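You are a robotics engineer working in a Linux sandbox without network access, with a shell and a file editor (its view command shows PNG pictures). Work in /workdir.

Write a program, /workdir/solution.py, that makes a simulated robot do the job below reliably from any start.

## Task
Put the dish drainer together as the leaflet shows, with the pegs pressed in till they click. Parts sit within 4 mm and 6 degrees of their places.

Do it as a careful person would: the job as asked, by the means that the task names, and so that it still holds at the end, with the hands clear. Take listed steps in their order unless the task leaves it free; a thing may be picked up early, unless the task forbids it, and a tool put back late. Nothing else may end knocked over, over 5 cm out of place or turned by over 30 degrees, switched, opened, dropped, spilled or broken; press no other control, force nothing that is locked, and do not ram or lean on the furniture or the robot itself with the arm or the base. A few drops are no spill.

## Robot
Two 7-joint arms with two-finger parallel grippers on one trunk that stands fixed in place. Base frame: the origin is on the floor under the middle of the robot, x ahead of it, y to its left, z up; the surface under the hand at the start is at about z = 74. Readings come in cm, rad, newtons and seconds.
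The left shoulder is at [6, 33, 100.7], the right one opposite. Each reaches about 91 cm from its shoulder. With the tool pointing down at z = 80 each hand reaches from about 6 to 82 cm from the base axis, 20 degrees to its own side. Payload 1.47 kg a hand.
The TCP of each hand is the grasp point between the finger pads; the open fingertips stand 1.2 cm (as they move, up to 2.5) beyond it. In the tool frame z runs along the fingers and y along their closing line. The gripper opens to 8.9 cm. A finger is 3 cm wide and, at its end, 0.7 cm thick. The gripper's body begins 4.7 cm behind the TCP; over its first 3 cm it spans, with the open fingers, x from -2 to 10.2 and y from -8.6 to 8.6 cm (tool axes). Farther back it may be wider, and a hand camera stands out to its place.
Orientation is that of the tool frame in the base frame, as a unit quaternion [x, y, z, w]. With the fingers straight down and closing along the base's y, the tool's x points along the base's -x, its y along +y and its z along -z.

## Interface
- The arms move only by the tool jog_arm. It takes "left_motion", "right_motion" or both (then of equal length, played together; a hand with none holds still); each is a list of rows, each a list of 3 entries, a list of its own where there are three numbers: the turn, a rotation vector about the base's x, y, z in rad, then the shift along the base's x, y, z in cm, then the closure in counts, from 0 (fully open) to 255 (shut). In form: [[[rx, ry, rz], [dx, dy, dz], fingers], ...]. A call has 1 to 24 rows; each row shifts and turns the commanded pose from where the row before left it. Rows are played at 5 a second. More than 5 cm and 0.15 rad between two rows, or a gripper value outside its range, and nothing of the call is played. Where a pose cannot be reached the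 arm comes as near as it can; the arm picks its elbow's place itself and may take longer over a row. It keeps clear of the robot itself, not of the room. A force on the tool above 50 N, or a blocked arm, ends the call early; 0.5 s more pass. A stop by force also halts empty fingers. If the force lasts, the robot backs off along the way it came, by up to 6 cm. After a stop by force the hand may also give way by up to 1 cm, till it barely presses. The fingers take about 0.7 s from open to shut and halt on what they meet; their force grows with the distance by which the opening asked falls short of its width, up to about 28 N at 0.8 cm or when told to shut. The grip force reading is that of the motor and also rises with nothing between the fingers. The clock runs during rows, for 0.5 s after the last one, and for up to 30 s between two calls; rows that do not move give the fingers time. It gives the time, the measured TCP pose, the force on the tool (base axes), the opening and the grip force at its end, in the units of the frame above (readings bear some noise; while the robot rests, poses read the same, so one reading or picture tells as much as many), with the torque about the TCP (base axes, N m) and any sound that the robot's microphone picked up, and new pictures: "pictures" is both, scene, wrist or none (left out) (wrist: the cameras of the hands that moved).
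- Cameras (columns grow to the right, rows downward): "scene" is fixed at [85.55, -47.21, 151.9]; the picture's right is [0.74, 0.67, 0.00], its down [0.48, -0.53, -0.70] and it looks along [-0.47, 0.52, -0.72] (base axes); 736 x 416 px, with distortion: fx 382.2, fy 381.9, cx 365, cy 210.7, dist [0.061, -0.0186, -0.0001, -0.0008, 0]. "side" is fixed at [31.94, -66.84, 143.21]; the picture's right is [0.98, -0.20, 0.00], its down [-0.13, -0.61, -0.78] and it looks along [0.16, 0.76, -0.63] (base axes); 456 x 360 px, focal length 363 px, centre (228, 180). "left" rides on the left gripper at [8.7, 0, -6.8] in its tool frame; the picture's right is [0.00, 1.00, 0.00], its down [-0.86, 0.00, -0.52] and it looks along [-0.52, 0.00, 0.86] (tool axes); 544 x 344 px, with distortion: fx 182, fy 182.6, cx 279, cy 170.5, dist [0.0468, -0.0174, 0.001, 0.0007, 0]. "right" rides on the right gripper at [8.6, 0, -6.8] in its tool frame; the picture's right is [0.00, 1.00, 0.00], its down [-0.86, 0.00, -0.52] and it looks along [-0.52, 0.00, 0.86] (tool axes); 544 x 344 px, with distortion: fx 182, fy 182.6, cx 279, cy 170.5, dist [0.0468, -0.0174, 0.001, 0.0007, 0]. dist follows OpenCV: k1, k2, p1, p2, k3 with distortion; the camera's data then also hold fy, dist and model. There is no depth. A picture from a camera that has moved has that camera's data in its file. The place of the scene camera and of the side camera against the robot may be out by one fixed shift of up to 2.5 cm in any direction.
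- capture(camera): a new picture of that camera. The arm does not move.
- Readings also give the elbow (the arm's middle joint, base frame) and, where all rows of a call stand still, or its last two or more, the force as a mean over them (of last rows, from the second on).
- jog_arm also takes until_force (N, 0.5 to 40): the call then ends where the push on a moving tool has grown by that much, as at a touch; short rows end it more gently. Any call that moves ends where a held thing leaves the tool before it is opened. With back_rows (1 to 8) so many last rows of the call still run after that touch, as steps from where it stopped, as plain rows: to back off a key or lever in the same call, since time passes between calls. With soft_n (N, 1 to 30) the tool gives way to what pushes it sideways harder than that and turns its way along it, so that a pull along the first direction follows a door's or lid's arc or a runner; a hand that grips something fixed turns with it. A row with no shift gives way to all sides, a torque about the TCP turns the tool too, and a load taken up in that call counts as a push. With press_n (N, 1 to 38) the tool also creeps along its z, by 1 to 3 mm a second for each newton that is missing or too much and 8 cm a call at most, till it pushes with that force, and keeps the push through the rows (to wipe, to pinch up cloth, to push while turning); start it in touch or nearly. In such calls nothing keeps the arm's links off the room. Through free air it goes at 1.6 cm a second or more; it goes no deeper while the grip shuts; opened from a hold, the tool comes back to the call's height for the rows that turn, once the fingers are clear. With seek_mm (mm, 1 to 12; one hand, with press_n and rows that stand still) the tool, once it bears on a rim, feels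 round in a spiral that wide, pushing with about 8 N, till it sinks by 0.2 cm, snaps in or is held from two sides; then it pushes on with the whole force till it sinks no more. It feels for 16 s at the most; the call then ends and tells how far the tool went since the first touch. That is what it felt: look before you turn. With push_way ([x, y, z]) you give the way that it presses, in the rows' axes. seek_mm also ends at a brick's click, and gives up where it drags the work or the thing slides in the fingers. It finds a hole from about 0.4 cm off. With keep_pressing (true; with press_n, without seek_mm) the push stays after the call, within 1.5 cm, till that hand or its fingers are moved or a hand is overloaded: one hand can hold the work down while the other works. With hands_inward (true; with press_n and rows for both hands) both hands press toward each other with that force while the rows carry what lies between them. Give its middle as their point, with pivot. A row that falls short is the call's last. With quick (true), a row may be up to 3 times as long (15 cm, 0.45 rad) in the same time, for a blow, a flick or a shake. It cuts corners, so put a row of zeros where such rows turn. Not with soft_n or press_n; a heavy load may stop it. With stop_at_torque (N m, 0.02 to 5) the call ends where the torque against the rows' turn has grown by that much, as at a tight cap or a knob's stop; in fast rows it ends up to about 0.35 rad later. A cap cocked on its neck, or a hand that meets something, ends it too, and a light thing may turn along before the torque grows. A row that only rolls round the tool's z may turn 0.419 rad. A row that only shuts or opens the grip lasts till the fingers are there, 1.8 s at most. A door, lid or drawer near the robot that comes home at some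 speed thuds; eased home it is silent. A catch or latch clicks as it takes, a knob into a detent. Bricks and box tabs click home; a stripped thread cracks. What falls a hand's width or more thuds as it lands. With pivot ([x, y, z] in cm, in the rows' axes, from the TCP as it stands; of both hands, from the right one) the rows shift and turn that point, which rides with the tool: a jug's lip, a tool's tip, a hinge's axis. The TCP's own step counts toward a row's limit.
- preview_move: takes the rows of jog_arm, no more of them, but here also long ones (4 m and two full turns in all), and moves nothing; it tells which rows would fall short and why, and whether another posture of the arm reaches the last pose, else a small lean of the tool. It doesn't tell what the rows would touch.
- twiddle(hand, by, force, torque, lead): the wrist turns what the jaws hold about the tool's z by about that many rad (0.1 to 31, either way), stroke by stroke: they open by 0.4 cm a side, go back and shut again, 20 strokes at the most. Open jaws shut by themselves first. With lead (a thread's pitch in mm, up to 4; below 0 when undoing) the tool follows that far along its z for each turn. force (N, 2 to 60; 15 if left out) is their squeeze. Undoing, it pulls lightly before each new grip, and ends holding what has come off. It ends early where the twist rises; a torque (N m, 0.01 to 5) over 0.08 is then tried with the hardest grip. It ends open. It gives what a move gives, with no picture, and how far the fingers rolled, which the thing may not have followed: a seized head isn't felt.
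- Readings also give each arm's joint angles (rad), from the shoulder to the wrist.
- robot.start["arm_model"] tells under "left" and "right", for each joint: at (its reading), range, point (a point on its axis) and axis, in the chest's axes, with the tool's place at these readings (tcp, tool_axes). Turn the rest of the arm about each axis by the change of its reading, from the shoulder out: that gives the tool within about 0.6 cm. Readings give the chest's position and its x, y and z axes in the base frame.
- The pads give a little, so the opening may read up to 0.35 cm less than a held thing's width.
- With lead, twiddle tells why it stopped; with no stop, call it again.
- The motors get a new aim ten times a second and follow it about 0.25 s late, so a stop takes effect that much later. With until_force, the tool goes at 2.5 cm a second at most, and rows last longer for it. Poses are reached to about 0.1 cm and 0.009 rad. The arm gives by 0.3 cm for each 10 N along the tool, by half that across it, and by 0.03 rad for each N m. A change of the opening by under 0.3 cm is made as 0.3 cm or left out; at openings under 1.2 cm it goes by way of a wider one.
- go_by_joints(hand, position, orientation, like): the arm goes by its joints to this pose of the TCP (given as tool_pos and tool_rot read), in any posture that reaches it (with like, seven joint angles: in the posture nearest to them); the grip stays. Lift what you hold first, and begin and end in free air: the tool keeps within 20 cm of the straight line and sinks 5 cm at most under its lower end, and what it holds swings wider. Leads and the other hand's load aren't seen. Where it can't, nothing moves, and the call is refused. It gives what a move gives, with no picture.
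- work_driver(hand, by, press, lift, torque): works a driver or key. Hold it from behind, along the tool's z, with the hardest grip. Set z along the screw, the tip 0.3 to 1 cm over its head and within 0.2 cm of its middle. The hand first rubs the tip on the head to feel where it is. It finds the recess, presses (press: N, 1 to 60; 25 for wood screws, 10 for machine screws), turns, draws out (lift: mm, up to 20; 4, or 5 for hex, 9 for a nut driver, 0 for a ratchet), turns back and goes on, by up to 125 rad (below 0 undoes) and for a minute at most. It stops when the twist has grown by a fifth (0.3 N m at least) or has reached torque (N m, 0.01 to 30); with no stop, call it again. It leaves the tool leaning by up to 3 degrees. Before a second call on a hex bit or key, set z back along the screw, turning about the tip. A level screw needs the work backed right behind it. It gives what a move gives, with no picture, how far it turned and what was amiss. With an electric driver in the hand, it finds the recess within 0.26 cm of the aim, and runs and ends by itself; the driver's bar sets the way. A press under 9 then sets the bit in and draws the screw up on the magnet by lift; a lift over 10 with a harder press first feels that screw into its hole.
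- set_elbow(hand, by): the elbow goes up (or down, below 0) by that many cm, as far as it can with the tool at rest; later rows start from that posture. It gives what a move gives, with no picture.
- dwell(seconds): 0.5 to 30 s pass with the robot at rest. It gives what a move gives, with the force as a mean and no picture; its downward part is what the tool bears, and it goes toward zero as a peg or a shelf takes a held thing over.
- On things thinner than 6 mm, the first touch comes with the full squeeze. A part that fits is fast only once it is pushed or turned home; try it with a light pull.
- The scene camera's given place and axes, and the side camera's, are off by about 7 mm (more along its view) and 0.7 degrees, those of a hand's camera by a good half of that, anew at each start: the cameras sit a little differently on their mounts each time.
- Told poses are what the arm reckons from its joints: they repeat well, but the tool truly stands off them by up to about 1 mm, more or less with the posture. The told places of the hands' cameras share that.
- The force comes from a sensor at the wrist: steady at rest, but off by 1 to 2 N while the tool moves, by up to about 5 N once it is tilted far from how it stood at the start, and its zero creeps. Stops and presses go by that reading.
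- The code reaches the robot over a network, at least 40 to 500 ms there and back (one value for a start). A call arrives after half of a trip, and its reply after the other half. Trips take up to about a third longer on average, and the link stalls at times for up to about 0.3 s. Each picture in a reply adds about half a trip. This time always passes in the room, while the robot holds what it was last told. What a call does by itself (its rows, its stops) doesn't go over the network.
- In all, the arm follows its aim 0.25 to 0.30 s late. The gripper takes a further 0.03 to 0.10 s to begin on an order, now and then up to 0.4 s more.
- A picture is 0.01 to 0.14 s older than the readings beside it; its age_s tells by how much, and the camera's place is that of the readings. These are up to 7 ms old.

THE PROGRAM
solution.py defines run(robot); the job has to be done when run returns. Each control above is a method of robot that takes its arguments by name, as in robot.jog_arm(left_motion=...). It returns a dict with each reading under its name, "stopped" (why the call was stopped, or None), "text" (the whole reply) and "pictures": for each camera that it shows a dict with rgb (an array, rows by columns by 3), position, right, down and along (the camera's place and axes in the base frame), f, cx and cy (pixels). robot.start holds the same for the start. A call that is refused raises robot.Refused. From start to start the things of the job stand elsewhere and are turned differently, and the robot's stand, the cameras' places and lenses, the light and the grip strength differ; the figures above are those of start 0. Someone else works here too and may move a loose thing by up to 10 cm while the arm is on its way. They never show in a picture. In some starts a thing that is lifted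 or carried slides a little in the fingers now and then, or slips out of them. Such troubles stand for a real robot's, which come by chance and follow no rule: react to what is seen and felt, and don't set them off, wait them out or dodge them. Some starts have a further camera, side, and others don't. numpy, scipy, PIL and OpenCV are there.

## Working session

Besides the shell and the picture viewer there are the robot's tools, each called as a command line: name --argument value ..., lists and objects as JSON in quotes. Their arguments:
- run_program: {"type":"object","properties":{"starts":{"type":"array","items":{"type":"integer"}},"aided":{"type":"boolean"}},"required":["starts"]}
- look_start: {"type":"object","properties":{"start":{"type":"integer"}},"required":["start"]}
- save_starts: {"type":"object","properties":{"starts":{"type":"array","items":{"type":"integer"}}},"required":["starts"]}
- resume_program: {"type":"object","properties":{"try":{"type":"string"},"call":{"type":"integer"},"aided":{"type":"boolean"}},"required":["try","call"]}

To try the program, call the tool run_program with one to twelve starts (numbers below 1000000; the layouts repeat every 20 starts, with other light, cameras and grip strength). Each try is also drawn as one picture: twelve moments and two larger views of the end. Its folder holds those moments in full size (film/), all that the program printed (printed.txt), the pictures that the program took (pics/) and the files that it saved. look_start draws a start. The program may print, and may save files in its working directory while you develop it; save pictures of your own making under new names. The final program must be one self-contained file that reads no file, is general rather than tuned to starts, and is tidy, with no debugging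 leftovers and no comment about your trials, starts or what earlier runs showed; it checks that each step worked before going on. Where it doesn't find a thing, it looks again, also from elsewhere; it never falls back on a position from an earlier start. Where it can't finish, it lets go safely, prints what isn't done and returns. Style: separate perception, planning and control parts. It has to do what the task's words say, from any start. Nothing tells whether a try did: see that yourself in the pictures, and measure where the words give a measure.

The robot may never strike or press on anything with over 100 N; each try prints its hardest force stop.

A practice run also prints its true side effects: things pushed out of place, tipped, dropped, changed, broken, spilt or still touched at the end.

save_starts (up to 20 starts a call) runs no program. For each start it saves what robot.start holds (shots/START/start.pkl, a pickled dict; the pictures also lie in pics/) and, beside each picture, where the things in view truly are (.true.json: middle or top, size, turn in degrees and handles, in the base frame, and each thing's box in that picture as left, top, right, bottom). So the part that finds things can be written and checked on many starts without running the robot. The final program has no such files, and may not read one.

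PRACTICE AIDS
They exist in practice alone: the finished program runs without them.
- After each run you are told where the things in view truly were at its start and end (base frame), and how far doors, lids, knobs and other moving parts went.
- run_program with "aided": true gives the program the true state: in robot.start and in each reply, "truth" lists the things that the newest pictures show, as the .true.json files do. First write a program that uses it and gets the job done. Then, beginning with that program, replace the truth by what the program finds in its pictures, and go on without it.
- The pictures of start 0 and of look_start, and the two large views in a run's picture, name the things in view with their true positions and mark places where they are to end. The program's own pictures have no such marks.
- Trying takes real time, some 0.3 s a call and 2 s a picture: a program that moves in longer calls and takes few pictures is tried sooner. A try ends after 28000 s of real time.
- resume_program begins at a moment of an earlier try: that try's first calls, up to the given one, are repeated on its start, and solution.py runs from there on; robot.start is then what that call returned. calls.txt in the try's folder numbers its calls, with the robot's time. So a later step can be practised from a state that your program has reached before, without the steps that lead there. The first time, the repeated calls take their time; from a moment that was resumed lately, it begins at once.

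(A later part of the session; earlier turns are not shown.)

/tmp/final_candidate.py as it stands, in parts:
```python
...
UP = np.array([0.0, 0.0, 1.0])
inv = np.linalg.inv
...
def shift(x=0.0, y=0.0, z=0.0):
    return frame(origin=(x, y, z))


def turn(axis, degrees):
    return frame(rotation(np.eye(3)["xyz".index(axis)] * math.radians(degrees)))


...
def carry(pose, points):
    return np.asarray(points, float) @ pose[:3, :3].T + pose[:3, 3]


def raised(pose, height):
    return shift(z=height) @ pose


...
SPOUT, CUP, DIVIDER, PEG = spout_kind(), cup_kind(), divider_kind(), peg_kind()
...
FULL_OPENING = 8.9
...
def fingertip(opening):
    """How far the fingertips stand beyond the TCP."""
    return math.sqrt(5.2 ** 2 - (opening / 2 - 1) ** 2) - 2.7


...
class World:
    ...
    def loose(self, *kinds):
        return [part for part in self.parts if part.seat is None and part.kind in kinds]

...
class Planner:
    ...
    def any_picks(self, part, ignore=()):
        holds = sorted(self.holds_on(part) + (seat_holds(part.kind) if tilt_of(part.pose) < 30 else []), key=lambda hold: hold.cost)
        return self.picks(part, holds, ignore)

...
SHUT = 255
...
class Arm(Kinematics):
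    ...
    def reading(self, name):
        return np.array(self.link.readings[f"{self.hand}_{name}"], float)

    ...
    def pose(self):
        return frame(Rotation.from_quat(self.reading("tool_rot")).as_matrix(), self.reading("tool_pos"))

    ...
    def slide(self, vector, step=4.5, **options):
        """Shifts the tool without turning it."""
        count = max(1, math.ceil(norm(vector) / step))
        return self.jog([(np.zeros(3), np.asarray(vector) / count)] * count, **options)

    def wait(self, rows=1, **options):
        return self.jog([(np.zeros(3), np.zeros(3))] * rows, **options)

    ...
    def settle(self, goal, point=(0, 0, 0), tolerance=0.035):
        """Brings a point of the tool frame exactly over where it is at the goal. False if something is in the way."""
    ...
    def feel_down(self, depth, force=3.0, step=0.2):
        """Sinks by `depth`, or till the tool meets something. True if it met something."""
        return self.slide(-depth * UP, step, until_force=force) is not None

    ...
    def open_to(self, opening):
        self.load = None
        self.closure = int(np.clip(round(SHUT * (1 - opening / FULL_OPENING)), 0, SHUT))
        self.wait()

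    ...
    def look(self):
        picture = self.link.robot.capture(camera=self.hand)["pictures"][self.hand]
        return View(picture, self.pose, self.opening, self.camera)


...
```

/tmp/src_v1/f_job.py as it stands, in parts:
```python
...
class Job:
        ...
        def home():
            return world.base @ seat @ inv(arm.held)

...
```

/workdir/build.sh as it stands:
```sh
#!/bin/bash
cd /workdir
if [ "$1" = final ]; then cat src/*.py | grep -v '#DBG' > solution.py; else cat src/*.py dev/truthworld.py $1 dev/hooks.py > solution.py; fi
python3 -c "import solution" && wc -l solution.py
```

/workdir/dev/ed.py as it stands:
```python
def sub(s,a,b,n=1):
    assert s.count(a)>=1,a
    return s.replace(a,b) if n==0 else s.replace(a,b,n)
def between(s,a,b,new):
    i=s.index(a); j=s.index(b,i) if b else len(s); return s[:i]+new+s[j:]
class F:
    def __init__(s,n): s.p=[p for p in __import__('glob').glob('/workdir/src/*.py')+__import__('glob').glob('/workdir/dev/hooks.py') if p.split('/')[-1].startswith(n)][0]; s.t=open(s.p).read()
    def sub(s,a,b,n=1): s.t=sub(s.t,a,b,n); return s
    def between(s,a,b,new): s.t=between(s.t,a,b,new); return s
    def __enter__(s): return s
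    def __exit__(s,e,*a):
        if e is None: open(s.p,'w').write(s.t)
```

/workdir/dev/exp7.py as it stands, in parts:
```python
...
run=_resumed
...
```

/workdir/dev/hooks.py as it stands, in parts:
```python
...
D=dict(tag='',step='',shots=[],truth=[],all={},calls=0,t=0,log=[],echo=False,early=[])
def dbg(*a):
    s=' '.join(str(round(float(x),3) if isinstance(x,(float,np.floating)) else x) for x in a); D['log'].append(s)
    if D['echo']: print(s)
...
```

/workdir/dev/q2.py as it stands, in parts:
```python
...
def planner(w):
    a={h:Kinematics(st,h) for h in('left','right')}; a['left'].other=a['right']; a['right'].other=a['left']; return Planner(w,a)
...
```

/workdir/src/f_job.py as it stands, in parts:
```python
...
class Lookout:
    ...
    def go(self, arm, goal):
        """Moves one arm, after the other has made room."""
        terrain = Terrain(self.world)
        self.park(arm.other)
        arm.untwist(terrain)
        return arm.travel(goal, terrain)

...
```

```bash
cd /workdir; grep -n "^def \|^class " src/c_perception.py; sed -n '/^def fit_in_hand/,/^def [a-z]*_[a-z]*x/p' src/c_perception.py | head -80; cat dev/v2.py; cat dev/v3.py
```

```text
9:def ramp(values, low, high):
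13:def over_grain(values):
18:class Camera:
25:class View:
129:def peaks(rows):
137:def square_to(vectors):
144:class Marks:
165:class Fit:
176:def solve(misfit, state, spread):
187:def adjust(pose, sight, spread, reaches):
200:def bore_marks(view, base, bores, reach, cloud=None):
220:def level_profiles(view, image, pose, lines, ticks):
229:def rim_marks(view, base, reach, cloud=None):
241:def fit_base(views, base, bores, cloud, load, reaches):
252:def calibrate(views, base):
277:def profiles_across(view, image, pixels, normals, ticks):
284:def edge_marks(view, pose, points, normals, reach, shade, noise):
302:def fit_board(views, board, cloud=None):
318:def outline(view, kind, pose):
342:def wire_marks(view, kind, pose, reach, cloud, above):
369:def part_marks(view, kind, pose, reach, cloud=None, above=-1.0):
378:def fit_part(views, kind, pose, pivot, spread, reaches, cloud=None, above=-1.0):
393:def likelier(expected, *others):
399:def fit_upright(views, kind, pose, cloud):
408:def fit_free(views, world, kind, pose, cloud, reaches=(1.2, 0.6, 0.3)):
421:def offset_between(kind, a, b):
426:def fit_in_hand(own, others, kind, held, pivot, cloud):
454:class Survey:
493:def learn_table(views, table):
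504:def rectangle_probes(shade, half, height):
512:def find_rectangles(survey, shade, half, height, count):
518:def find_leaflet(views, table):
530:def orient_base(views, pose):
538:def presence(views, kind, pose):
548:def stances(kind):
556:def parts_in_holders(views, board, kinds, holders):
568:def find_free(views, world, kind, centre, radius):
590:def find_in_cup(views, cup, cloud):
600:class Volume:
663:def upended(kind, pose):
667:def mouth_contrast(views, pose, cloud):
680:def find_anyhow(views, world, kind, centre, radius):
def fit_in_hand(own, others, kind, held, pivot, cloud):
    """Fits a part's pose in the tool frame, in which the views are given too.

    The hand's own view tells small errors best. A slide between the pads shows only from the side, in the other views.
    """
    rolls = kind in HOOPS
    spread = np.array((0.012 if rolls else 0.003, 0.012, 0.003, 0.06, 0.05, 0.05))
    expected = fit_part([own], kind, held, pivot, spread, (0.25, 0.2), cloud)
    if not others and expected.share > 0.5:
        return expected
    wide = spread * (10 if rolls else 1, 10, 1, 10, 1, 10)

    def fits_from(changes):
        return [fit_part([own, *others], kind, held @ pivot @ change @ inv(pivot), pivot, wide, reaches, cloud)
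                for change in changes for reaches in ((1.3, 0.8, 0.5, 0.3, 0.2), (0.4, 0.3, 0.2))]

    fits = fits_from([shift(x, 0, z) for x, z in ((0, 0), (1, 0), (-1, 0), (0, 1), (0, -1))])
    if max(fit.share for fit in fits) < 0.7:
        fits += fits_from([turn("y", pitch) for pitch in (12, -12, 24, -24)] + [turn("x", roll) for roll in range(-70, 71, 10) if rolls])
    best = max(fits, key=lambda fit: fit.matched * fit.share)
    unmoved = fit_part([own, *others], kind, expected.pose, pivot, spread / 3, (0.2,), cloud)
    dbg_fits(held, kind, expected, unmoved, best)  #DBG
    clearly_better = best.share > max(0.55, unmoved.share + 0.13) and best.matched > unmoved.matched + 4
    return best if clearly_better and offset_between(kind, best.pose, expected.pose) > 0.2 else expected


# ----------------------------------------------------------------------------- searching the table

class Survey:
    """What some views show over an area of the table, as level maps, in which to search for shapes."""

    def __init__(self, views, table, low, high, step, margin):
        self.views, self.table, self.step, self.margin = views, table, step, math.ceil(margin / step)
        self.low = np.array(low, float) - self.margin * step
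        self.shape = tuple(np.ceil((np.array(high) - low) / step).astype(int) + 2 * self.margin + 1)
        self.cells = self.low + step * np.moveaxis(np.indices(self.shape), 0, -1)
        self.maps = {}

    def level(self, shade, height):
        """From -1 to 1: how much the views agree on the shade there. A green thing has to show in all of them."""
        if (shade, height) not in self.maps:
            points = np.dstack([self.cells, np.full(self.shape, self.table + height)])
            pixels = [view.project(points) for view in self.views]
            seen = np.array([view.sample(view.free, at) > 0.99 for view, at in zip(self.views, pixels)])
            values = np.array([view.sample(view.shade(shade), at) for view, at in zip(self.views, pixels)])
            count = seen.sum(axis=0)
            mean = (values * seen).sum(axis=0) / np.maximum(count, 1)
            if shade == "green":
                mean = np.where(count > 1, 0.3 * mean + 0.7 * np.where(seen, values, 1).min(axis=0), 0)
            self.maps[shade, height] = np.where(count > 0, 2 * mean - 1, 0).astype(np.float32)
        return self.maps[shade, height]

    def search(self, probes, yaws, count=1, apart=5.0):
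        """The best (score, pose) for a shape given as (shade, points, weight); the poses' z is the table's."""
        size = np.array(self.shape) - 2 * self.margin
        scores = np.zeros((len(yaws), *size), np.float32)
        for (shade, points, weight), (score, yaw) in itertools.product(probes, zip(scores, yaws)):
            for i, j, k in np.rint(carry(turn("z", yaw), points) / self.step).astype(int) + (self.margin, self.margin, 0):
                score += weight / len(points) * self.level(shade, k * self.step)[i:i + size[0], j:j + size[1]]
        cells, found = self.cells[self.margin:-self.margin, self.margin:-self.margin], []
        for _ in range(count):
            k, i, j = np.unravel_index(scores.argmax(), scores.shape)
            found.append((float(scores[k, i, j]), upright(*cells[i, j], self.table, yaws[k])))
            scores[:, norm(cells - cells[i, j], axis=2) < apart] = -9
        return found


def learn_table(views, table):
    """Sets the camera's table colour: the greenest of the common colours in the work area."""
    points = grid(span(WORK_AREA[0][0], WORK_AREA[1][0], 1), span(WORK_AREA[0][1], WORK_AREA[1][1], 1), (table,))
    colours = np.concatenate([view.sample(cv2.blur(np.dstack([view.hue, view.grey]), (3, 3)), view.project(points[view.shows(points)]))
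                              for view in views])
    counts, edges = np.histogram(colours[:, 0], bins=80, range=(-0.4, 0.4))
    counts = ndimage.gaussian_filter1d(counts.astype(float), 1.5)
    common = (counts == ndimage.maximum_filter1d(counts, 5)) & (counts > 0.25 * counts.max())
    views[0].camera.table = np.median(colours[abs(colours[:, 0] - edges[:-1][common][-1]) < 0.03], axis=0)


def rectangle_probes(shade, half, height):
    def band(offset, z):
from off import *
sh=load('35.201'); S={s['call']:s for s in sh}
a,b=S[169],S[170]; w=world_of(b); own=view2(a); oth=view2(b).without_hand(a['tool'],gripper_boxes(a['opening'])); oth.tool=a['tool']
k=TALL_HOOP; held=a['held']
fit=fit_base([oth],w.base,w.free_bores(),w.part_cloud(),carry(held,k.cloud),(1,.5,.25)); oth=oth.moved(w.base@inv(fit.pose))
it=inv(a['tool']); hold=Hold(inv(held),np.array(k.hold,float),.6,0,True)
O=[oth.without(w.lookalikes(k)).moved(it)]; o=own.moved(it)
f=fit_in_hand(o,O,k,held,hold.pivot(k),carry(it,w.obstacles())); print(D['fits'])
ims=[]
for v,s in ((o,a),(O[0],b)):
    row=[]
    for pose in (None,held,f.pose):
        c=v.project(carry(held,k.middle)[None])[0]; sc=6 if s is b else 3
        im=cv2.resize(s['pic']['rgb'],None,fx=sc,fy=sc,interpolation=cv2.INTER_CUBIC)
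        if pose is not None:
            m=part_marks(v,k,pose,.2,carry(it,w.obstacles()),-1)
            draw(v,v.project(carry(pose,k.core)),(255,0,0),im,sc); draw(v,m.pixels,(0,255,255),im,sc)
        row.append(cv2.getRectSubPix(im,(520,620),(float(c[0]*sc),float(c[1]*sc))))
    ims.append(np.hstack(row))
cv2.imwrite('/tmp/v.png',np.vstack(ims)[...,::-1])
from off import *
st=pickle.load(open("/workdir/shots/1/start.pkl","rb"))
planner=lambda w: Planner(w,{h:Kinematics(st,h) for h in("left","right")})
sh=load('35.201'); ss=[s for s in sh if 330<s['call']<352]; print([(s['call'],s['tag']) for s in ss])
s=[s for s in sh if s['call']>349][0]; w=world_of(s)
p=[p for p in w.parts if p.astray][0]; print(p.kind.name,inv(w.base)@p.pose)
pts=carry(inv(w.base)@p.pose,p.kind.core); im=np.full((520,720,3),255,np.uint8); f=lambda q:(int(360+q[0]*20),int(260-q[1]*20))
for q in BASE_CLOUD: cv2.circle(im,f(q),1,(90,90,90),-1)
for q in pts: cv2.circle(im,f(q),6,(255,0,0),-1)
ims=[cv2.resize(x['pic']['rgb'],(822,520)) for x in ss[-3:]]
cv2.imwrite('/tmp/v.png',np.vstack([np.hstack([cv2.resize(im,(822,520)),ims[0]]),np.hstack(ims[1:])])[...,::-1])
P=planner(w); P.setbacks=3; print('holds',len(P.holds_on(p)),'picks',len(list(P.any_picks(p))))
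pickle.dump(s['world'],open('/tmp/w201.pkl','wb'))
```

```bash
cd /workdir; export OMP_NUM_THREADS=1; PYTHONPATH=dev python3 - <<'E'
from ed import F
with F('c_') as f:
    f.sub("""    clearly_better = best.share > max(0.55, unmoved.share + 0.13) and best.matched > unmoved.matched + 4
""","""    sideways = abs(carry(inv(expected.pose), best.pose[:3, 3])[0])      # its own weight doesn't draw a part that way
    clearly_better = best.share > max(0.55, unmoved.share + np.interp(sideways, (0.3, 0.8), (0.13, 0.3))) and best.matched > unmoved.matched + 4
""")
E
cat dev/lg.sh; cat dev/exp6.py; cd dev; W=200 ./lg.sh 35 33 'divider|grip|floor|slip|TROUBLE|offered' | tail -70
```

```text
#!/bin/bash
# usage: lg.sh RUN START  -- condensed log
cut -c1-${W:-200} /workdir/runs/$(printf %03d $1)_start$2/log.txt | grep -E "${3:-==|TROUBLE|STOP|HEARD|MOVED|BAD|STUCK|UNSEAT|short|END|WORLD|anyhow|offered|floor|way out|Error|line}"

def run(robot):
    job=Job(robot); D['echo']=True
    arm=job.arms['right']; home=arm.pose
    def truth():
        arm.look(); t=[t for t in D['truth'] if 'divider' in t['name']][0]; return np.array(t['centre']),t['yaw'],t['tilt']
    c0,y0,_=truth(); dbg(c0,y0,home[:3,3],arm.opening)
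    def close(op,rows=1):
        goal=int(np.clip(round(SHUT*(1-op/FULL_OPENING)),0,SHUT))
        for k in np.linspace(arm.closure,goal,rows+1)[1:]:
            arm.closure=int(k); arm.wait()
    home=shift(*((c0-home[:3,3])*(1,1,0)))@shift(*(home[:3,0]*1.5))@home
    for spare,short,extra in [(2.4,.3,0),(1.2,.3,0),(1.2,.3,.3),(2.4,.5,0),(1.2,.5,0),(2.4,.2,0),(2.4,.8,0),(2.4,.3,.3),(.8,.3,0),(2.4,4,0),(2.4,4,.4)]:
        c,y,_=truth()
        goal=shift(*c[:2],0)@turn('z',(y-y0+90)%180-90)@shift(*-c0[:2],0)@home
        arm.open_to(4.76+spare); arm.settle(raised(goal,.5))
        arm.feel_down(2.0,step=.1); z=arm.pose[2,3]; f0=arm.reading('contact_force')
        if extra: arm.slide(-extra*UP)
        close(4.76-short); o=arm.opening; f=arm.reading('contact_force'); g=arm.reading('gripper_force')
        if o<4.7: dbg(spare,short,extra,'MISS',z,o,f0,f,g)
        else:
            arm.slide(3*UP,.7); c1=truth(); o1=arm.opening
            arm.slide((0,4,0)); arm.slide((0,-4,0)); c2=truth()
            dbg(spare,short,extra,z,o,f0,f,g,'lift',o1,round(arm.pose[2,3]-z-(c1[0][2]-75.05),2),c1[2],round(c2[0][2]-c1[0][2],2))
            arm.feel_down(3.2,step=.3)
        arm.open_to(7.2); arm.slide((home[2,3]+1-arm.pose[2,3])*UP)
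 grip 4.81 13.8 [-1.5 -1.1 11. ]
TROUBLE 8div_lift the divider slipped out of the fingers call 845
 holder ['divider'] [0.26 0.11 0.11 0.17 0.12 0.1  0.19 0.09 0.1  0.14 0.08 0.09 0.21 0.1  0.11]
 anyhow divider [(480, 490), (479, 489), (481, 490), (317, 488)] T-
 anyhow divider [(492, 505)] T-
 floor -0.056 [0.1 0.  0.2]
 grip 4.81 13.3 [-0.4  0.7  9.2]
TROUBLE 8div_lift the divider slipped out of the fingers call 892
 holder ['divider'] [0.28 0.08 0.12 0.15 0.09 0.09 0.18 0.07 0.1  0.1  0.08 0.08 0.18 0.06 0.11]
 anyhow divider [(486, 490), (483, 489), (485, 490), (340, 489)] T-
 anyhow divider [(492, 505)] T-
 floor -0.043 [ 0.4  0.2 -0.3]
 grip 4.81 14.3 [-0.2 -0.1  9.2]
TROUBLE 8div_lift the divider slipped out of the fingers call 939
 holder ['divider'] [0.22 0.09 0.13 0.03 0.03 0.05 0.03 0.06 0.12 0.08 0.04 0.06 0.03 0.05 0.12]
 anyhow divider [(483, 491), (483, 491), (483, 491), (483, 491)] T-
 anyhow divider [(494, 505), (333, 506), (492, 506)] T-
 floor -0.018 [ 0.   0.  -0.6]
 grip 4.81 14.0 [-1.2 -0.8 10. ]
 offered 4 62 129 4 1.147 T-
 offered 5 70 128 4 2.254 T-
 offered 6 84 164 4 1.431 T-
 grip 0.0 22.4 [0.2 0.  0.4]
TROUBLE 8div_take the divider slipped out of the fingers call 1013
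 anyhow divider [(76, 252), (76, 131), (44, 221), (67, 248), (73, 271), (106, 269)] T-
 anyhow divider [(86, 263), (70, 226), (91, 304), (69, 279), (77, 308), (94, 268)] T-
 anyhow divider [(50, 176), (69, 188), (41, 184), (68, 223), (46, 179), (71, 211)] T-
 anyhow divider [(109, 229), (64, 204), (93, 252), (135, 302), (66, 176), (59, 191)] T-
 anyhow divider [(43, 118), (42, 148), (45, 131), (101, 311), (37, 147), (38, 155)] T-
 anyhow divider [(15, 44), (35, 104), (63, 159), (40, 110), (59, 152), (53, 153)] T-
 holder ['divider'] [0.17 0.19 0.14 0.16 0.13 0.15 0.1  0.15 0.08 0.16 0.17 0.17 0.09 0.11 0.06]
 anyhow divider [(169, 265), (153, 260), (154, 268), (171, 265), (148, 240), (179, 269)] T-
 anyhow divider [(206, 481), (252, 491), (215, 493), (237, 496), (142, 494), (140, 485)] T-
 anyhow divider [(208, 247), (163, 203), (164, 219), (178, 250), (246, 402), (200, 263)] T-
 anyhow divider [(200, 505), (172, 509), (224, 504), (157, 504), (248, 515), (163, 511)] T-
 anyhow divider [(30, 104), (25, 101), (54, 139), (62, 160), (59, 140), (36, 105)] T-
 anyhow divider [(39, 112), (63, 141), (32, 94), (103, 222), (48, 116), (34, 103)] T-
 anyhow divider [(222, 368), (193, 342), (211, 343), (233, 349), (209, 372), (209, 368)] T-
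 anyhow divider [(260, 509), (243, 466), (230, 510), (259, 510), (236, 480), (225, 482)] T-
 anyhow divider [(143, 295), (233, 351), (128, 294), (226, 343), (222, 336), (211, 351)] T-
 anyhow divider [(216, 495), (241, 527), (225, 525), (309, 525), (254, 526), (309, 522)] T-
 anyhow divider [(41, 232), (38, 248), (51, 264), (32, 245), (39, 235), (46, 236)] T-
 anyhow divider [(149, 259), (139, 243), (126, 250), (134, 244), (128, 216), (146, 259)] T-
 anyhow divider [(156, 367), (63, 421), (152, 365), (163, 379), (84, 429), (81, 413)] T-
TROUBLE 8div_Rclose the divider wasn't found call 1360
 holder ['divider'] [0.28 0.3  0.03 0.09 0.33 0.04 0.12 0.23 0.01 0.17 0.36 0.07 0.09 0.2  0.02]
 anyhow divider [(56, 102), (87, 191), (113, 191), (43, 109), (58, 167), (124, 297)] T-
 anyhow divider [(111, 302), (106, 308), (107, 313), (110, 325), (120, 344), (143, 336)] T-
 anyhow divider [(109, 195), (106, 197), (94, 178), (112, 218), (114, 188), (71, 206)] T-
 anyhow divider [(135, 379), (122, 302), (109, 319), (104, 256), (109, 314), (112, 329)] T-
 anyhow divider [(83, 226), (37, 78), (106, 267), (54, 201), (30, 72), (94, 263)] T-
 anyhow divider [(107, 287), (98, 262), (117, 288), (113, 277), (105, 284), (104, 253)] T-
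 anyhow divider [(80, 257), (49, 121), (74, 201), (48, 133), (80, 195), (91, 240)] T-
 anyhow divider [(75, 162), (58, 240), (68, 254), (90, 206), (67, 229), (90, 274)] T-
 holder ['divider'] [0.23 0.12 0.11 0.15 0.15 0.13 0.16 0.08 0.15 0.22 0.21 0.13 0.19 0.08 0.17]
 anyhow divider [(76, 173), (74, 196), (77, 246), (63, 193), (65, 259), (86, 231)] T-
 anyhow divider [(187, 344), (161, 339), (189, 344), (151, 344), (178, 368), (153, 347)] T-
 anyhow divider [(73, 209), (65, 205), (84, 235), (70, 225), (50, 196), (98, 247)] T-
 anyhow divider [(70, 170), (55, 159), (88, 178), (79, 158), (104, 227), (77, 166)] T-
 anyhow divider [(29, 179), (89, 258), (46, 185), (89, 318), (45, 197), (79, 305)] T-
 anyhow divider [(97, 209), (84, 200), (80, 207), (84, 204), (87, 194), (82, 200)] T-
 anyhow divider [(116, 245), (103, 206), (106, 240), (85, 264), (105, 233), (109, 235)] T-
 anyhow divider [(202, 427), (168, 387), (172, 427), (195, 435), (105, 442), (141, 350)] T-
 anyhow divider [(203, 362), (210, 339), (198, 345), (200, 348), (172, 330), (203, 342)] T-
 anyhow divider [(271, 518), (266, 519), (226, 517), (277, 517), (246, 519), (216, 514)] T-
 holder ['divider'] [0.19 0.1  0.09 0.04 0.09 0.01 0.12 0.13 0.1  0.07 0.07 0.07 0.14 0.19 0.14]
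 anyhow divider [(217, 449), (189, 438), (189, 441), (151, 450), (213, 442), (130, 450)] T-
 anyhow divider [(203, 315), (223, 358), (219, 343), (183, 388), (234, 423), (195, 336)] T-
 anyhow divider [(280, 460), (329, 486), (266, 483), (272, 486), (299, 493), (303, 495)] T-
TROUBLE 8div_RRclose the divider wasn't found call 1785
```

```bash
cd /workdir/dev; W=220 ./lg.sh 35 33 '==|grip|floor|TROUBLE|offered|hand' | grep -n "" | sed -n '/8div/,$p' | head -60; cat v1.py; cat mkres.py; sed -n 836,848p ../runs/035_start33/calls.txt | cut -c1-250
```

```text
18:== 8div_ right cost 0.0 lean 0 w 0.3 at [ 0.   0.  10.3] fitting True aside False t 635.9 call 428
19: grip 0.32 25.5 [ 0.1  0.1 -0.6]
20:TROUBLE 8div_hover the divider slipped out of the fingers call 454
21:  STOP 455 search stopped in row 1 (right hand): the held thing left the tool; the commanded pose is now the measured one 1.81 0.0 [24.04, 51.92, 107.92] [39.01, -24.81, 98.98]
22:== 8div_ right cost 2.6 lean 0 w 4.76 at [0.  0.  4.4] fitting False aside False t 708.1 call 481
23: floor -0.095 [-0.8  0.   0.6]
24: grip 4.51 4.1 [-0.1  1.4 11.7]
25:TROUBLE 8div_at the fingers missed the divider call 505
26:== 8div_ right cost 3.1 lean 0 w 4.76 at [0.  0.  4.4] fitting False aside False t 899.8 call 603
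27:TROUBLE 8div_at the divider isn't where it was call 623
28:== 8div_ right cost 2.9 lean 1 w 4.76 at [0.  0.  5.6] fitting False aside False t 1087.4 call 724
29: floor -0.04 [-0.1  0.1 -0.3]
30: grip 4.81 13.4 [ 1.2 -0.7  8.3]
31:  STOP 750 lift stopped in row 4 (right hand): the held thing left the tool; the commanded pose is now the measured one 1.81 4.24 [24.04, 52.04, 108.01] [44.83, -38.04, 78.77]
32:TROUBLE 8div_lift the divider slipped out of the fingers call 750
33:== 8div_ right cost 2.9 lean 1 w 4.76 at [0.  0.  5.6] fitting False aside False t 1168.7 call 775
34: floor -0.056 [ 0.2 -0.1  0.1]
35: grip 4.81 13.9 [-1.  -0.4  9.9]
36:  STOP 797 lift stopped in row 3 (right hand): the held thing left the tool; the commanded pose is now the measured one 1.81 4.24 [24.05, 52.04, 108.01] [44.63, -37.86, 78.68]
37:TROUBLE 8div_lift the divider slipped out of the fingers call 797
38:== 8div_ right cost 3.8 lean 1 w 4.76 at [0. 0. 2.] fitting False aside False t 1246.3 call 822
39: floor -0.025 [-0.1  0.  -0.5]
40: grip 4.81 13.8 [-1.5 -1.1 11. ]
41:  STOP 845 lift stopped in row 4 (right hand): the held thing left the tool; the commanded pose is now the measured one 1.81 4.24 [24.04, 52.05, 108.01] [41.02, -38.27, 78.77]
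42:TROUBLE 8div_lift the divider slipped out of the fingers call 845
43:== 8div_ right cost 3.5 lean 1 w 4.76 at [0.  0.  4.4] fitting False aside False t 1324.3 call 870
44: floor -0.056 [0.1 0.  0.2]
45: grip 4.81 13.3 [-0.4  0.7  9.2]
46:  STOP 892 lift stopped in row 4 (right hand): the held thing left the tool; the commanded pose is now the measured one 1.81 4.24 [24.04, 52.04, 108.02] [43.51, -37.72, 78.82]
47:TROUBLE 8div_lift the divider slipped out of the fingers call 892
48:== 8div_ right cost 3.1 lean 1 w 4.76 at [0.  0.  4.4] fitting False aside False t 1400.5 call 917
49: floor -0.043 [ 0.4  0.2 -0.3]
50: grip 4.81 14.3 [-0.2 -0.1  9.2]
51:  STOP 939 lift stopped in row 4 (right hand): the held thing left the tool; the commanded pose is now the measured one 1.81 4.24 [24.04, 52.05, 108.01] [43.43, -37.67, 78.78]
52:TROUBLE 8div_lift the divider slipped out of the fingers call 939
53:== 8div_ right cost 4.1 lean 1 w 4.76 at [0. 0. 2.] fitting False aside False t 1476.6 call 964
54: floor -0.018 [ 0.   0.  -0.6]
55: grip 4.81 14.0 [-1.2 -0.8 10. ]
56:== hand over to left cost 1.2 fitting True w 0.3 at [ 0.   0.  10.3] leans 45 45 call 989
57: offered 4 62 129 4 1.147 T-
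58: offered 5 70 128 4 2.254 T-
59: offered 6 84 164 4 1.431 T-
60: grip 0.0 22.4 [0.2 0.  0.4]
61:  STOP 1012 take stopped in row 1 (right hand): the held thing left the tool; the commanded pose is now the measured one 2.67 4.24 [45.2, 0.75, 96.73] [45.95, -4.43, 89.05]
62:TROUBLE 8div_take the divider slipped out of the fingers call 1013
63:TROUBLE 8div_Rclose the divider wasn't found call 1360
64:TROUBLE 8div_RRclose the divider wasn't found call 1785
from off import *
r,pat=sys.argv[1:3]; import re
sh=[s for s in load(r) if re.search(pat,s['tag'])][int(sys.argv[3]):int(sys.argv[4])]
ims=[]
for s in sh:
    v=view2(s); im=cv2.resize(s['pic']['rgb'],None,fx=1.5,fy=1.5,interpolation=cv2.INTER_CUBIC)
    if s['held'] is not None and len(sys.argv)>5: draw(v,v.project(carry(s['tool']@s['held'],KINDS[s['kind']].cloud[::4])),(255,0,0),im,1.5)
    cv2.putText(im,f"{s['tag']} {s['hand']} {s['call']}",(5,20),0,.6,(255,255,0),2); ims.append(im)
while len(ims)%2: ims.append(ims[0]*0)
cv2.imwrite('/tmp/v.png',np.vstack([np.hstack(ims[i:i+2]) for i in range(0,len(ims),2)])[...,::-1])
import sys,pickle,base64
RUN,CALL=sys.argv[1:3]
shots=[s for s in pickle.load(open(f'/workdir/runs/{RUN}/shots.pkl','rb')) if s['call']<=int(CALL)]
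def L(x):
    if hasattr(x,'tolist'): return ('A',x.tolist())
    if isinstance(x,dict): return {k:L(v) for k,v in x.items()}
    if isinstance(x,(list,tuple)): return [L(v) for v in x]
    return x
st=L(dict(world=shots[-1]['world'],cams={h:[(s['mount'],s['tab']) for s in shots if s['hand']==h][-1] for h in('left','right')}))
open('/workdir/dev/exp7.py','w').write(f'''
def _resumed(robot):
    def U(x):
        if isinstance(x,tuple): return np.array(x[1])
        if isinstance(x,dict): return {{k:U(v) for k,v in x.items()}}
        if isinstance(x,list): return [U(v) for v in x]
        return x
    st=U({st!r})
    job=Job(robot); K={{k.name:k for k,_ in STEPS}}
    d=st['world']; d['parts']=[Part(K[n],p,seat,h) for n,p,seat,h in d['parts']]
    for k,v in d.items(): setattr(job.world,k,v)
    job.world.unknown=0; job.surveyed=True; D['world']=job.world
    for h,arm in job.arms.items():
        arm.camera=Camera(*st['cams'][h],True)
        arm.closure=int(np.clip(round(SHUT*(1-arm.opening/FULL_OPENING)),0,SHUT))
    job.run()
run=_resumed
''')
836 1279.4 s jog_arm
837 1279.5 s capture
838 1282.0 s jog_arm
839 1282.0 s capture
840 1283.0 s jog_arm
841 1283.8 s jog_arm
842 1286.7 s jog_arm
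843 1287.5 s jog_arm
844 1288.5 s jog_arm
845 1289.5 s jog_arm
846 1292.6 s jog_arm
847 1294.8 s jog_arm
848 1294.8 s capture
```

```bash
cd /workdir; cat dev/hooks.py | head -120; cat dev/truthworld.py | head -40; grep -n "" runs/035_start33/log.txt | sed -n '/call 481/,/call 505/p' | cut -c1-220
```

```text
import pickle,traceback,io
np.set_printoptions(precision=2,suppress=True,linewidth=220)
D=dict(tag='',step='',shots=[],truth=[],all={},calls=0,t=0,log=[],echo=False,early=[])
def dbg(*a):
    s=' '.join(str(round(float(x),3) if isinstance(x,(float,np.floating)) else x) for x in a); D['log'].append(s)
    if D['echo']: print(s)
def tag(t): D['tag']=t
def dbg_call(link,control,arguments):
    D['calls']+=1; r=link.readings; D['t']=r['time']
    for h in ('left','right'):
        if r[h+'_elbow'][2]<112 and (h+'_motion' in arguments or arguments.get('hand')==h): dbg('  ELBOW',D['calls'],D['tag'],control,h,r[h+'_elbow'],r[h+'_joint angles'])
    for h in ('left','right'):
        j=r[h+'_joint angles']; fl=bool(max(abs(j[2]),abs(j[4]))>1.8)
        if fl!=D.get('fl'+h,False): D['fl'+h]=fl; dbg('  FLIP',fl,D['calls'],D['tag'],control,h,r[h+'_tool_pos'],D.get('j'+h),j)
        D['j'+h]=j
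    if r.get('heard'): dbg('  HEARD',r['heard'],'call',D['calls'],D['tag'])
    if r['stopped'] and 'as much as was asked' not in r['stopped']: dbg('  STOP',D['calls'],D['tag'],r['stopped'][:230],r['left_opening'],r['right_opening'],r['left_tool_pos'],r['right_tool_pos'])
def snap():
    w=D.get('world')
    return w and dict(base=w.base,hoop_board=w.hoop_board,cup_board=w.cup_board,leaflet=w.leaflet,parts=[(p.kind.name,p.pose,p.seat,p.in_holder) for p in w.parts])
def dbg_shot(arm,p):
    D['calls']+=1; q={k:v for k,v in p.items() if k!='rgb'}; q['png']=cv2.imencode('.png',p['rgb'])[1].tobytes()
    D['shots'].append(dict(tag=D['step']+D['tag'],hand=arm.hand,pic=q,truth=D['truth'],tool=arm.pose,opening=arm.opening,held=arm.held if arm.load else None,kind=arm.load and arm.load.name,call=D['calls'],world=snap(),mount=arm.camera.mount.copy(),tab=arm.camera.table.copy(),drop=D.get('drop')))
    if D['tag'] in('over','calib','board','rebase','search'): D['early'].extend(D['truth'])
    for t in D['truth']:
        if t['name'] not in KN or t['name'] in('cutlery cup','drain spout'):
            o=D['all'].get(t['name']); c=np.array(t.get('centre') or t.get('top') or [0,0,0])
            if o is not None and norm(o[0]-c)>0.8 and not (arm.load and KN.get(t['name'],[0])[0] is arm.load) and not o[1]: dbg('  MOVED',t['name'],o[0],c,t.get('yaw'),t.get('tilt'),D['step']+D['tag'],'call',D['calls'])
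            D['all'][t['name']]=(c,bool(arm.load and KN.get(t['name'],[0])[0] is arm.load))
def true_of(kind,pose):
    c=[t for t in D['truth'] if t['name'] in KN and KN[t['name']][0] is kind]; mid=carry(pose,kind.middle)
    return min(c,key=lambda t:norm(np.array(t['centre'])-mid)) if c else None
def brief(kind,pose):
    t=true_of(kind,pose)
    if t is None: return 'T-'
    d=np.array(t['centre'])-carry(pose,kind.middle); per=360 if kind is SPOUT else 180
    return f"T d={(d@pose[:3,:3]).round(2)} yaw={0 if kind is PEG else (t['yaw']+KN[t['name']][1]-yaw_of(pose)+per/2)%per-per/2:.1f} tilt={t.get('tilt')}/{tilt_of(pose):.1f}"+(' BAD' if norm(d)>0.35 else '')
def dbg_base(pose):
    for t in D['truth']:
        if t['name']=='drainer base': return f"T d={((np.array(t['centre'][:2])-pose[:2,3])@pose[:2,:2]).round(2)} yaw={(t['yaw']-yaw_of(pose)+180)%360-180:.1f}"
    return ''
def dbg_world(w):
    D['world']=w
    D['truth']=D['early'][::-1]; D['early']=[]; dbg('WORLD t',D['t'],len(w.parts),'base',dbg_base(w.base))
    for p in w.parts:
        if p.seat is None: dbg('  ',p.kind.name,p.pose[:3,3],brief(p.kind,p.pose))
    if D['truth'] and w.leaflet is not None:
        t=world_from(D['truth']).leaflet; dbg('   leaflet',None if t is None else (inv(t)@w.leaflet)[:2,3])
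def dbg_part(s,part,fit): dbg(s,D['tag'],fit.matched,fit.sought,carry(inv(part.pose)@fit.pose,part.kind.middle)-part.kind.middle,brief(part.kind,fit.pose))
def dbg_fits(held,k,*fits):
    D['fits']=' '.join(f"| {f.matched}/{f.sought} {carry(inv(held)@f.pose,k.middle)-k.middle} {np.degrees(rotvec(inv(held)@f.pose))[:2].round(1)}" for f in fits)
def dbg_hand(giver,plan):
    dbg('== hand over to',plan.arm.hand,f"cost {plan.cost:.1f} fitting {plan.hold.fitting} w {plan.hold.width} at {plan.hold.point} leans {180-tilt_of(plan.target@giver.hold.tool_in_part):.0f} {180-tilt_of(plan.target@plan.hold.tool_in_part):.0f} call {D['calls']}")
def dbg_held(arm,fit):
    dbg(' held',D['tag'],round(arm.opening,2),'prior',brief(arm.load,arm.pose@arm.held),D.pop('fits',f'{fit.matched}/{fit.sought}'),'->',brief(arm.load,arm.pose@fit.pose))
def dbg_step(job,part,plan):
    D['step']=f"{len(job.world.seated())}{part.kind.name[:3]}_"
    dbg('==',D['step'],plan.arm.hand,f"cost {plan.cost:.1f} lean {180-tilt_of(part.pose@plan.hold.tool_in_part):.0f} w {plan.hold.width} at {plan.hold.point} fitting {plan.hold.fitting} aside {plan.target is not None} t {D['t']} call {D['calls']}")
def dbg_in(arm,target,what):
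    dbg(' in',np.array(what),(inv(target)@arm.pose@arm.held)[:3,3],'call',D['calls'])
def dbg_trouble(job,trouble): dbg('TROUBLE',D['step']+D['tag'],trouble,'call',D['calls']); D['step']+='R'
class Spy:
    def __init__(s,r): s.r=r; s.start=r.start; s.Refused=r.Refused
    def __getattr__(s,n): return getattr(s.r,n)
    def capture(s,**k):
        r=s.r.capture(**k); D['truth']=r.get('truth') or []; return r
_run=run
def run(robot):
    try: _run(Spy(robot))
    except Exception: dbg(traceback.format_exc()); raise
    finally:
        dbg('END t',D['t'],'calls',D['calls'],'pics',len(D['shots']))
        pickle.dump(D['shots'],open('shots.pkl','wb')); open('log.txt','w').write('\n'.join(D['log'])+'\n')
KN={'tall hoop':(TALL_HOOP,90),'low hoop':(LOW_HOOP,90),'cutlery cup':(CUP,90),'cup divider':(DIVIDER,0),'drain spout':(SPOUT,0),'glass peg':(PEG,0)}
def true_pose(t):
    k,dy=KN[t['name']]; c=t['centre']; return upright(c[0],c[1],c[2]-k.size[2]/2,t['yaw']+dy)
def world_from(things):
    w=World(); seen=set()
    for t in things:
        c=t.get('centre'); key=(t['name'],tuple(c or ()))
        if key in seen: continue
        seen.add(key)
        if t['name']=='drainer base': w.base=upright(c[0],c[1],74,t['yaw'])
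        if t['name']=='hoop board': w.hoop_board=upright(c[0],c[1],74,t['yaw']+90)
        if t['name']=='cutlery cup board': w.cup_board=upright(c[0],c[1],74,t['yaw']+90)
        if t['name']=='leaflet': w.leaflet=upright(c[0],c[1],74,t['yaw']+90)@shift(-9.65)
        if t['name'] in KN: w.parts.append(Part(KN[t['name']][0],true_pose(t)))
    return w
208:== 8div_ right cost 2.6 lean 0 w 4.76 at [0.  0.  4.4] fitting False aside False t 708.1 call 481
209: part see 283 291 [ 0.03 -0.09  0.02] T-
210:   latest 89 92
211: part pre 381 393 [-0.01 -0.1  -0.01] T-
212:   latest 99 102
213: part at 484 504 [-0.   -0.1  -0.02] T-
214:   latest 109 111
215: floor -0.095 [-0.8  0.   0.6]
216: grip 4.51 4.1 [-0.1  1.4 11.7]
217:TROUBLE 8div_at the fingers missed the divider call 505
```

```bash
cd /workdir/dev; export OMP_NUM_THREADS=1; python3 mkres.py 035_start33 481 && python3 - <<'E'
s=open('exp7.py').read()
s=s.replace("    job.run()\n","    experiment(job)\n")
open('exp7.py','w').write(s)
open('exp8.py','w').write('''
def experiment(job):
    D['echo']=True
    arm=job.arms['right']; w=job.world; part=w.loose(DIVIDER)[0]
    def truth():
        arm.look(); t=[t for t in D['truth'] if 'divider' in t['name']][0]; return np.array(t['centre']),t['yaw'],t['tilt']
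    hold=next(job.planner.any_picks(part)).hold; home=part.pose@hold.tool_in_part
    arm.open_to(6.1); job.lookout.go(arm,raised(home,4))
    c0,y0,t0=truth(); dbg(c0,y0,t0,part.centre,home[:3,3],hold.point,arm.opening)
    def close(op):
        arm.closure=int(np.clip(round(SHUT*(1-op/FULL_OPENING)),0,SHUT)); arm.wait()
    for spare,short,extra,lean in TRIALS:
        c,y,_=truth()
        goal=shift(*c[:2],0)@turn('z',(y-y0+90)%180-90)@shift(*-c0[:2],0)@home
        if lean:
            tip=shift(1.5*np.sign(lean)*-1,0,fingertip(4.76)); goal=goal@shift(1.5*np.sign(lean),0,0)@tip@turn('y',lean)@inv(tip)
        arm.open_to(4.76+spare); arm.settle(raised(goal,.7))
        arm.feel_down(2.0,step=.1); z=arm.pose[2,3]; f0=arm.reading('contact_force')
        if extra: arm.slide(-extra*UP)
        f1=arm.reading('contact_force')
        close(4.76-short); o=arm.opening; f=arm.reading('contact_force'); g=arm.reading('gripper_force')
        dbg('TRY',spare,short,extra,lean,'z',z,f0,f1,f,'open',o,g,'plate',truth()[0]-c)
        if o>4.65:
            for up in (.3,.3,.3,.6,1.5):
                arm.slide(up*UP,.7); c1=truth()
                dbg('    dz',arm.pose[2,3]-z,'plate',c1[0][2]-c0[2],c1[2],'open',arm.opening,arm.reading('gripper_force'),arm.reading('contact_force'))
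                if arm.opening<4.6: break
            else:
                arm.feel_down(3.2,step=.3)
        arm.open_to(6.4); arm.slide((home[2,3]+2-arm.pose[2,3])*UP)
TRIALS=[(1.3,.33,.3,0),(1.3,.33,0,0),(1.3,.15,.3,0),(1.3,.15,0,0),(.7,.2,.15,0),(1.3,.33,.3,30),(1.3,4,.6,0),(1.3,.33,.7,0)]
''')
E
cd ..; cat dev/exp7.py dev/exp8.py > /tmp/e.py; ./build.sh /tmp/e.py
```

```text
2785 solution.py
```

resume_program --try "035_start33" --call 481 --aided true

```text
start 33: the program crashed; ended at 708 s after 0 calls; force stops 0; side effects: none; picture: runs/036_start33/film.png
truly, at the start (base frame, cm): drainer base middle [44.7, 3.9, 75.6], turned -97.0 degrees; tall hoop middle [52.6, 44.2, 79.8], turned -85.0 degrees; tall hoop middle [54.0, 29.2, 79.8], turned -85.0 degrees; tall hoop middle [38.2, 35.3, 79.8], turned -85.0 degrees; tall hoop middle [38.9, 27.8, 79.8], turned -85.0 degrees; low hoop middle [53.3, 36.7, 78.1], turned -85.0 degrees; low hoop middle [37.5, 42.8, 78.1], turned -85.0 degrees; cutlery cup middle [43.1, -26.4, 79.6], turned 49.0 degrees; cup divider middle [35.0, -40.5, 80.5], turned -88.0 degrees; drain spout middle [46.3, -43.1, 76.0], turned -166.0 degrees; glass peg middle [55.6, -26.4, 80.8], turned 92.0 degrees; glass peg middle [55.7, -32.9, 80.8], turned 92.0 degrees; glass peg middle [55.9, -39.4, 80.8], turned 92.0 degrees; hoop board middle [45.7, 36.0, 75.6], turned -85.0 degrees; cutlery cup board middle [44.8, -34.7, 75.7], turned -88.0 degrees; leaflet middle [71.7, -5.1, 87.3], turned -91.0 degrees
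truly, at the end (base frame, cm): drainer base middle [44.7, 3.9, 75.6], turned -97.0 degrees; tall hoop middle [48.0, 6.2, 79.8], turned -97.0 degrees; tall hoop middle [48.4, 9.7, 79.8], turned -97.0 degrees; tall hoop middle [48.9, 13.3, 79.8], turned -97.0 degrees; tall hoop middle [49.4, 16.9, 79.8], turned -97.0 degrees; low hoop middle [47.0, -0.9, 78.1], turned -97.0 degrees; low hoop middle [47.5, 2.6, 78.1], turned -97.0 degrees; cutlery cup middle [47.4, -7.8, 79.6], turned 83.0 degrees; cup divider middle [45.2, -29.6, 75.0], turned 66.0 degrees; drain spout middle [36.9, -13.2, 75.9], turned -97.0 degrees; glass peg middle [55.5, -26.4, 80.8], turned 92.0 degrees; glass peg middle [55.7, -32.9, 80.8], turned 92.0 degrees; glass peg middle [55.9, -39.4, 80.8], turned 92.0 degrees; cutlery cup board middle [44.7, -34.7, 75.7], turned -88.0 degrees; pepperoni pizza slice middle [46.5, -65.0, 76.0], turned -87.0 degrees; olive pizza slice middle [55.0, -65.0, 76.0], turned -90.0 degrees
Traceback (most recent call last):
  File "solution.py", line 2781, in run
    try: _run(Spy(robot))
         ~~~~^^^^^^^^^^^^
  File "solution.py", line 2680, in _resumed
    experiment(job)
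    ~~~~~~~~~~^^^^^
  File "solution.py", line 2685, in experiment
    arm=job.arms['right']; w=job.world; part=w.loose(DIVIDER)[0]
                                             ~~~~~~~~~~~~~~~~^^^
IndexError: list index out of range

END t 0 calls 0 pics 0
Traceback (most recent call last):
  File "solution.py", line 2781, in run
    try: _run(Spy(robot))
         ~~~~^^^^^^^^^^^^
  File "solution.py", line 2680, in _resumed
    experiment(job)
    ~~~~~~~~~~^^^^^
  File "solution.py", line 2685, in experiment
    arm=job.arms['right']; w=job.world; part=w.loose(DIVIDER)[0]
                                             ~~~~~~~~~~~~~~~~^^^
IndexError: list index out of range
```

```bash
cd /workdir/dev; export OMP_NUM_THREADS=1; python3 mkres.py 035_start33 495 && sed -i 's/^    job.run()/    experiment(job)/' exp7.py; cd ..; cat dev/exp7.py dev/exp8.py > /tmp/e.py; ./build.sh /tmp/e.py
```

```text
2785 solution.py
```

resume_program --try "035_start33" --call 481 --aided true

```text
start 33: the program ran to its end; ended at 847 s after 147 calls; force stops 0; side effects: none; picture: runs/037_start33/film.png
truly, at the start (base frame, cm): drainer base middle [44.7, 3.9, 75.6], turned -97.0 degrees; tall hoop middle [52.6, 44.2, 79.8], turned -85.0 degrees; tall hoop middle [54.0, 29.2, 79.8], turned -85.0 degrees; tall hoop middle [38.2, 35.3, 79.8], turned -85.0 degrees; tall hoop middle [38.9, 27.8, 79.8], turned -85.0 degrees; low hoop middle [53.3, 36.7, 78.1], turned -85.0 degrees; low hoop middle [37.5, 42.8, 78.1], turned -85.0 degrees; cutlery cup middle [43.1, -26.4, 79.6], turned 49.0 degrees; cup divider middle [35.0, -40.5, 80.5], turned -88.0 degrees; drain spout middle [46.3, -43.1, 76.0], turned -166.0 degrees; glass peg middle [55.6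, -26.4, 80.8], turned 92.0 degrees; glass peg middle [55.7, -32.9, 80.8], turned 92.0 degrees; glass peg middle [55.9, -39.4, 80.8], turned 92.0 degrees; hoop board middle [45.7, 36.0, 75.6], turned -85.0 degrees; cutlery cup board middle [44.8, -34.7, 75.7], turned -88.0 degrees; leaflet middle [71.7, -5.1, 87.3], turned -91.0 degrees
truly, at the end (base frame, cm): drainer base middle [44.7, 3.9, 75.6], turned -97.0 degrees; tall hoop middle [48.0, 6.2, 79.8], turned -97.0 degrees; tall hoop middle [48.4, 9.7, 79.8], turned -97.0 degrees; tall hoop middle [48.9, 13.3, 79.8], turned -97.0 degrees; tall hoop middle [49.4, 16.9, 79.8], turned -97.0 degrees; low hoop middle [47.0, -0.9, 78.1], turned -97.0 degrees; low hoop middle [47.5, 2.6, 78.1], turned -97.0 degrees; cutlery cup middle [47.4, -7.8, 79.6], turned 83.0 degrees; cup divider middle [44.0, -30.8, 75.0], turned 68.0 degrees; drain spout middle [36.9, -13.2, 75.9], turned -97.0 degrees; glass peg middle [56.1, -26.8, 80.8], turned 92.0 degrees; glass peg middle [56.3, -33.3, 80.8], turned 92.0 degrees; glass peg middle [56.5, -39.8, 80.8], turned 92.0 degrees; cutlery cup board middle [45.3, -35.1, 75.7], turned -88.0 degrees; pepperoni pizza slice middle [46.5, -65.0, 76.0], turned -87.0 degrees; olive pizza slice middle [55.0, -65.0, 76.0], turned -90.0 degrees
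.2]
TRY 1.3 0.15 0.3 0 z 76.96 [-0.3 -0.5  0.6] [-2.6  0.2  5.8] [-3.4 -0.4 11.7] open 4.81 4.7 plate [0.1 0.1 0. ]
    dz 0.23 plate 0.0 90 open 4.81 4.8 [1.5 0.4 2.5]
    dz 0.4 plate 0.0 90 open 4.64 0.8 [-0.2  0.3  1.4]
  STOP 53  stopped in row 1 (right hand): the held thing left the tool; the commanded pose is now the measured one 1.81 4.59 [23.98, 52.02, 107.93] [45.08, -29.6, 77.55]
    dz 0.59 plate 0.0 90 open 4.59 0.1 [-0.1  0.  -0.4]
TRY 1.3 0.15 0 0 z 76.95 [-0.5 -0.3  0.2] [-0.5 -0.3  0.2] [0.2 1.1 3. ] open 4.81 4.6 plate [0.  0.2 0. ]
    dz 0.38 plate 0.0 90 open 4.67 1.8 [-1.1 -0.7  2.8]
  STOP 65  stopped in row 1 (right hand): the held thing left the tool; the commanded pose is now the measured one 1.81 4.59 [23.98, 52.02, 107.93] [44.89, -29.59, 77.51]
    dz 0.56 plate 0.0 90 open 4.59 0.1 [-0.2 -0.3 -0.3]
TRY 0.7 0.2 0.15 0 z 77.08 [ 0.  -0.2 -0.5] [-0.6 -0.7  1.9] [-1.6 -2.2  7. ] open 4.81 8.8 plate [ 0.  -0.1  0. ]
    dz 0.1 plate 0.0 90 open 4.81 8.6 [ 0.1 -0.3  0. ]
  STOP 78  stopped in row 1 (right hand): the held thing left the tool; the commanded pose is now the measured one 1.81 3.89 [23.98, 52.02, 107.93] [44.83, -29.65, 77.59]
    dz 0.51 plate 0.0 90 open 3.89 0.0 [ 0.  -0.3 -0.4]
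TRY 1.3 0.33 0.3 30 z 77.39 [ 0.1 -0.2  0.1] [-2.4 -0.2  7.8] [ 0.2 -0.1 10.7] open 4.81 14.1 plate [0. 0. 0.]
    dz 0.21 plate 0.0 90 open 4.81 13.8 [2.3 0.  3. ]
    dz 0.3 plate 0.1 89 open 4.81 13.7 [ 0.2 -0.2 -0.4]
    dz 0.61 plate 0.4 88 open 4.81 13.7 [ 0.  -0.2 -0.7]
    dz 1.2 plate 1.0 88 open 4.81 13.4 [ 0.1  0.  -0.4]
    dz 2.73 plate 2.5 88 open 4.81 14.0 [-0.1  0.1 -0.6]
TRY 1.3 4 0.6 0 z 76.94 [ 0.1  0.  -0.3] [-4.5  1.  13.3] [-2.3 -0.8 15.8] open 4.81 26.9 plate [0.3 0.1 0. ]
    dz 0.24 plate 0.0 90 open 4.81 27.4 [0.9 0.1 8.7]
    dz 0.23 plate 0.0 90 open 4.81 27.0 [1.8 0.3 2.7]
    dz 0.24 plate 0.0 90 open 4.81 27.5 [0.  0.1 0.7]
    dz 0.89 plate 0.1 90 open 4.16 4.0 [ 0.1 -0.2 -0.6]
TRY 1.3 0.33 0.7 0 z 76.98 [-0.1  0.  -0.2] [-4.7  0.4 14.9] [-1.1 -0.8 18.4] open 4.81 13.8 plate [ 0.3 -0.1  0. ]
    dz 0.19 plate 0.0 90 open 4.81 13.0 [ 0.1 -2.2 12. ]
    dz 0.19 plate 0.0 90 open 4.81 13.7 [ 2.4 -1.5  4.4]
    dz 0.19 plate 0.0 90 open 4.81 13.4 [ 0.   0.2 -0.1]
  STOP 144  stopped in row 1 (right hand): the held thing left the tool; the commanded pose is now the measured one 1.81 4.24 [23.99, 52.02, 107.92] [43.9, -31.04, 77.69]
    dz 0.71 plate 0.0 90 open 4.24 0.1 [ 0.  -0.2 -0.4]
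END t 846.9 calls 147 pics 41
```

```bash
cd /workdir; export OMP_NUM_THREADS=1; python3 - <<'E'
s=open('dev/exp8.py').read()
s=s[:s.index('TRIALS=[')]+"TRIALS=[(1.3,.33,0,30),(1.3,4,0,30),(1.3,4,.3,30),(1.3,.33,.3,15),(1.3,4,.15,15),(1.3,.33,.3,-30),(1.3,4,.15,-30),(1.3,4,.15,45),(1.3,.33,.15,45),(1.3,.33,.15,8),(1.3,.33,.3,-15),(2.4,4,0,-30)]\n"
s=s.replace("for up in (.3,.3,.3,.6,1.5):","for up in (1,2):").replace("dbg('TRY',spare,short,extra,lean,'z',z,f0,f1,f,'open',o,g,'plate',truth()[0]-c)","dbg('TRY',spare,short,extra,lean,'z',z,f[2],'open',o,g)").replace(",arm.reading('gripper_force'),arm.reading('contact_force'))",")").replace("D['echo']=True","pass")
open('dev/exp8.py','w').write(s)
E
cat dev/exp7.py dev/exp8.py > /tmp/e.py; ./build.sh /tmp/e.py
```

```text
2785 solution.py
```

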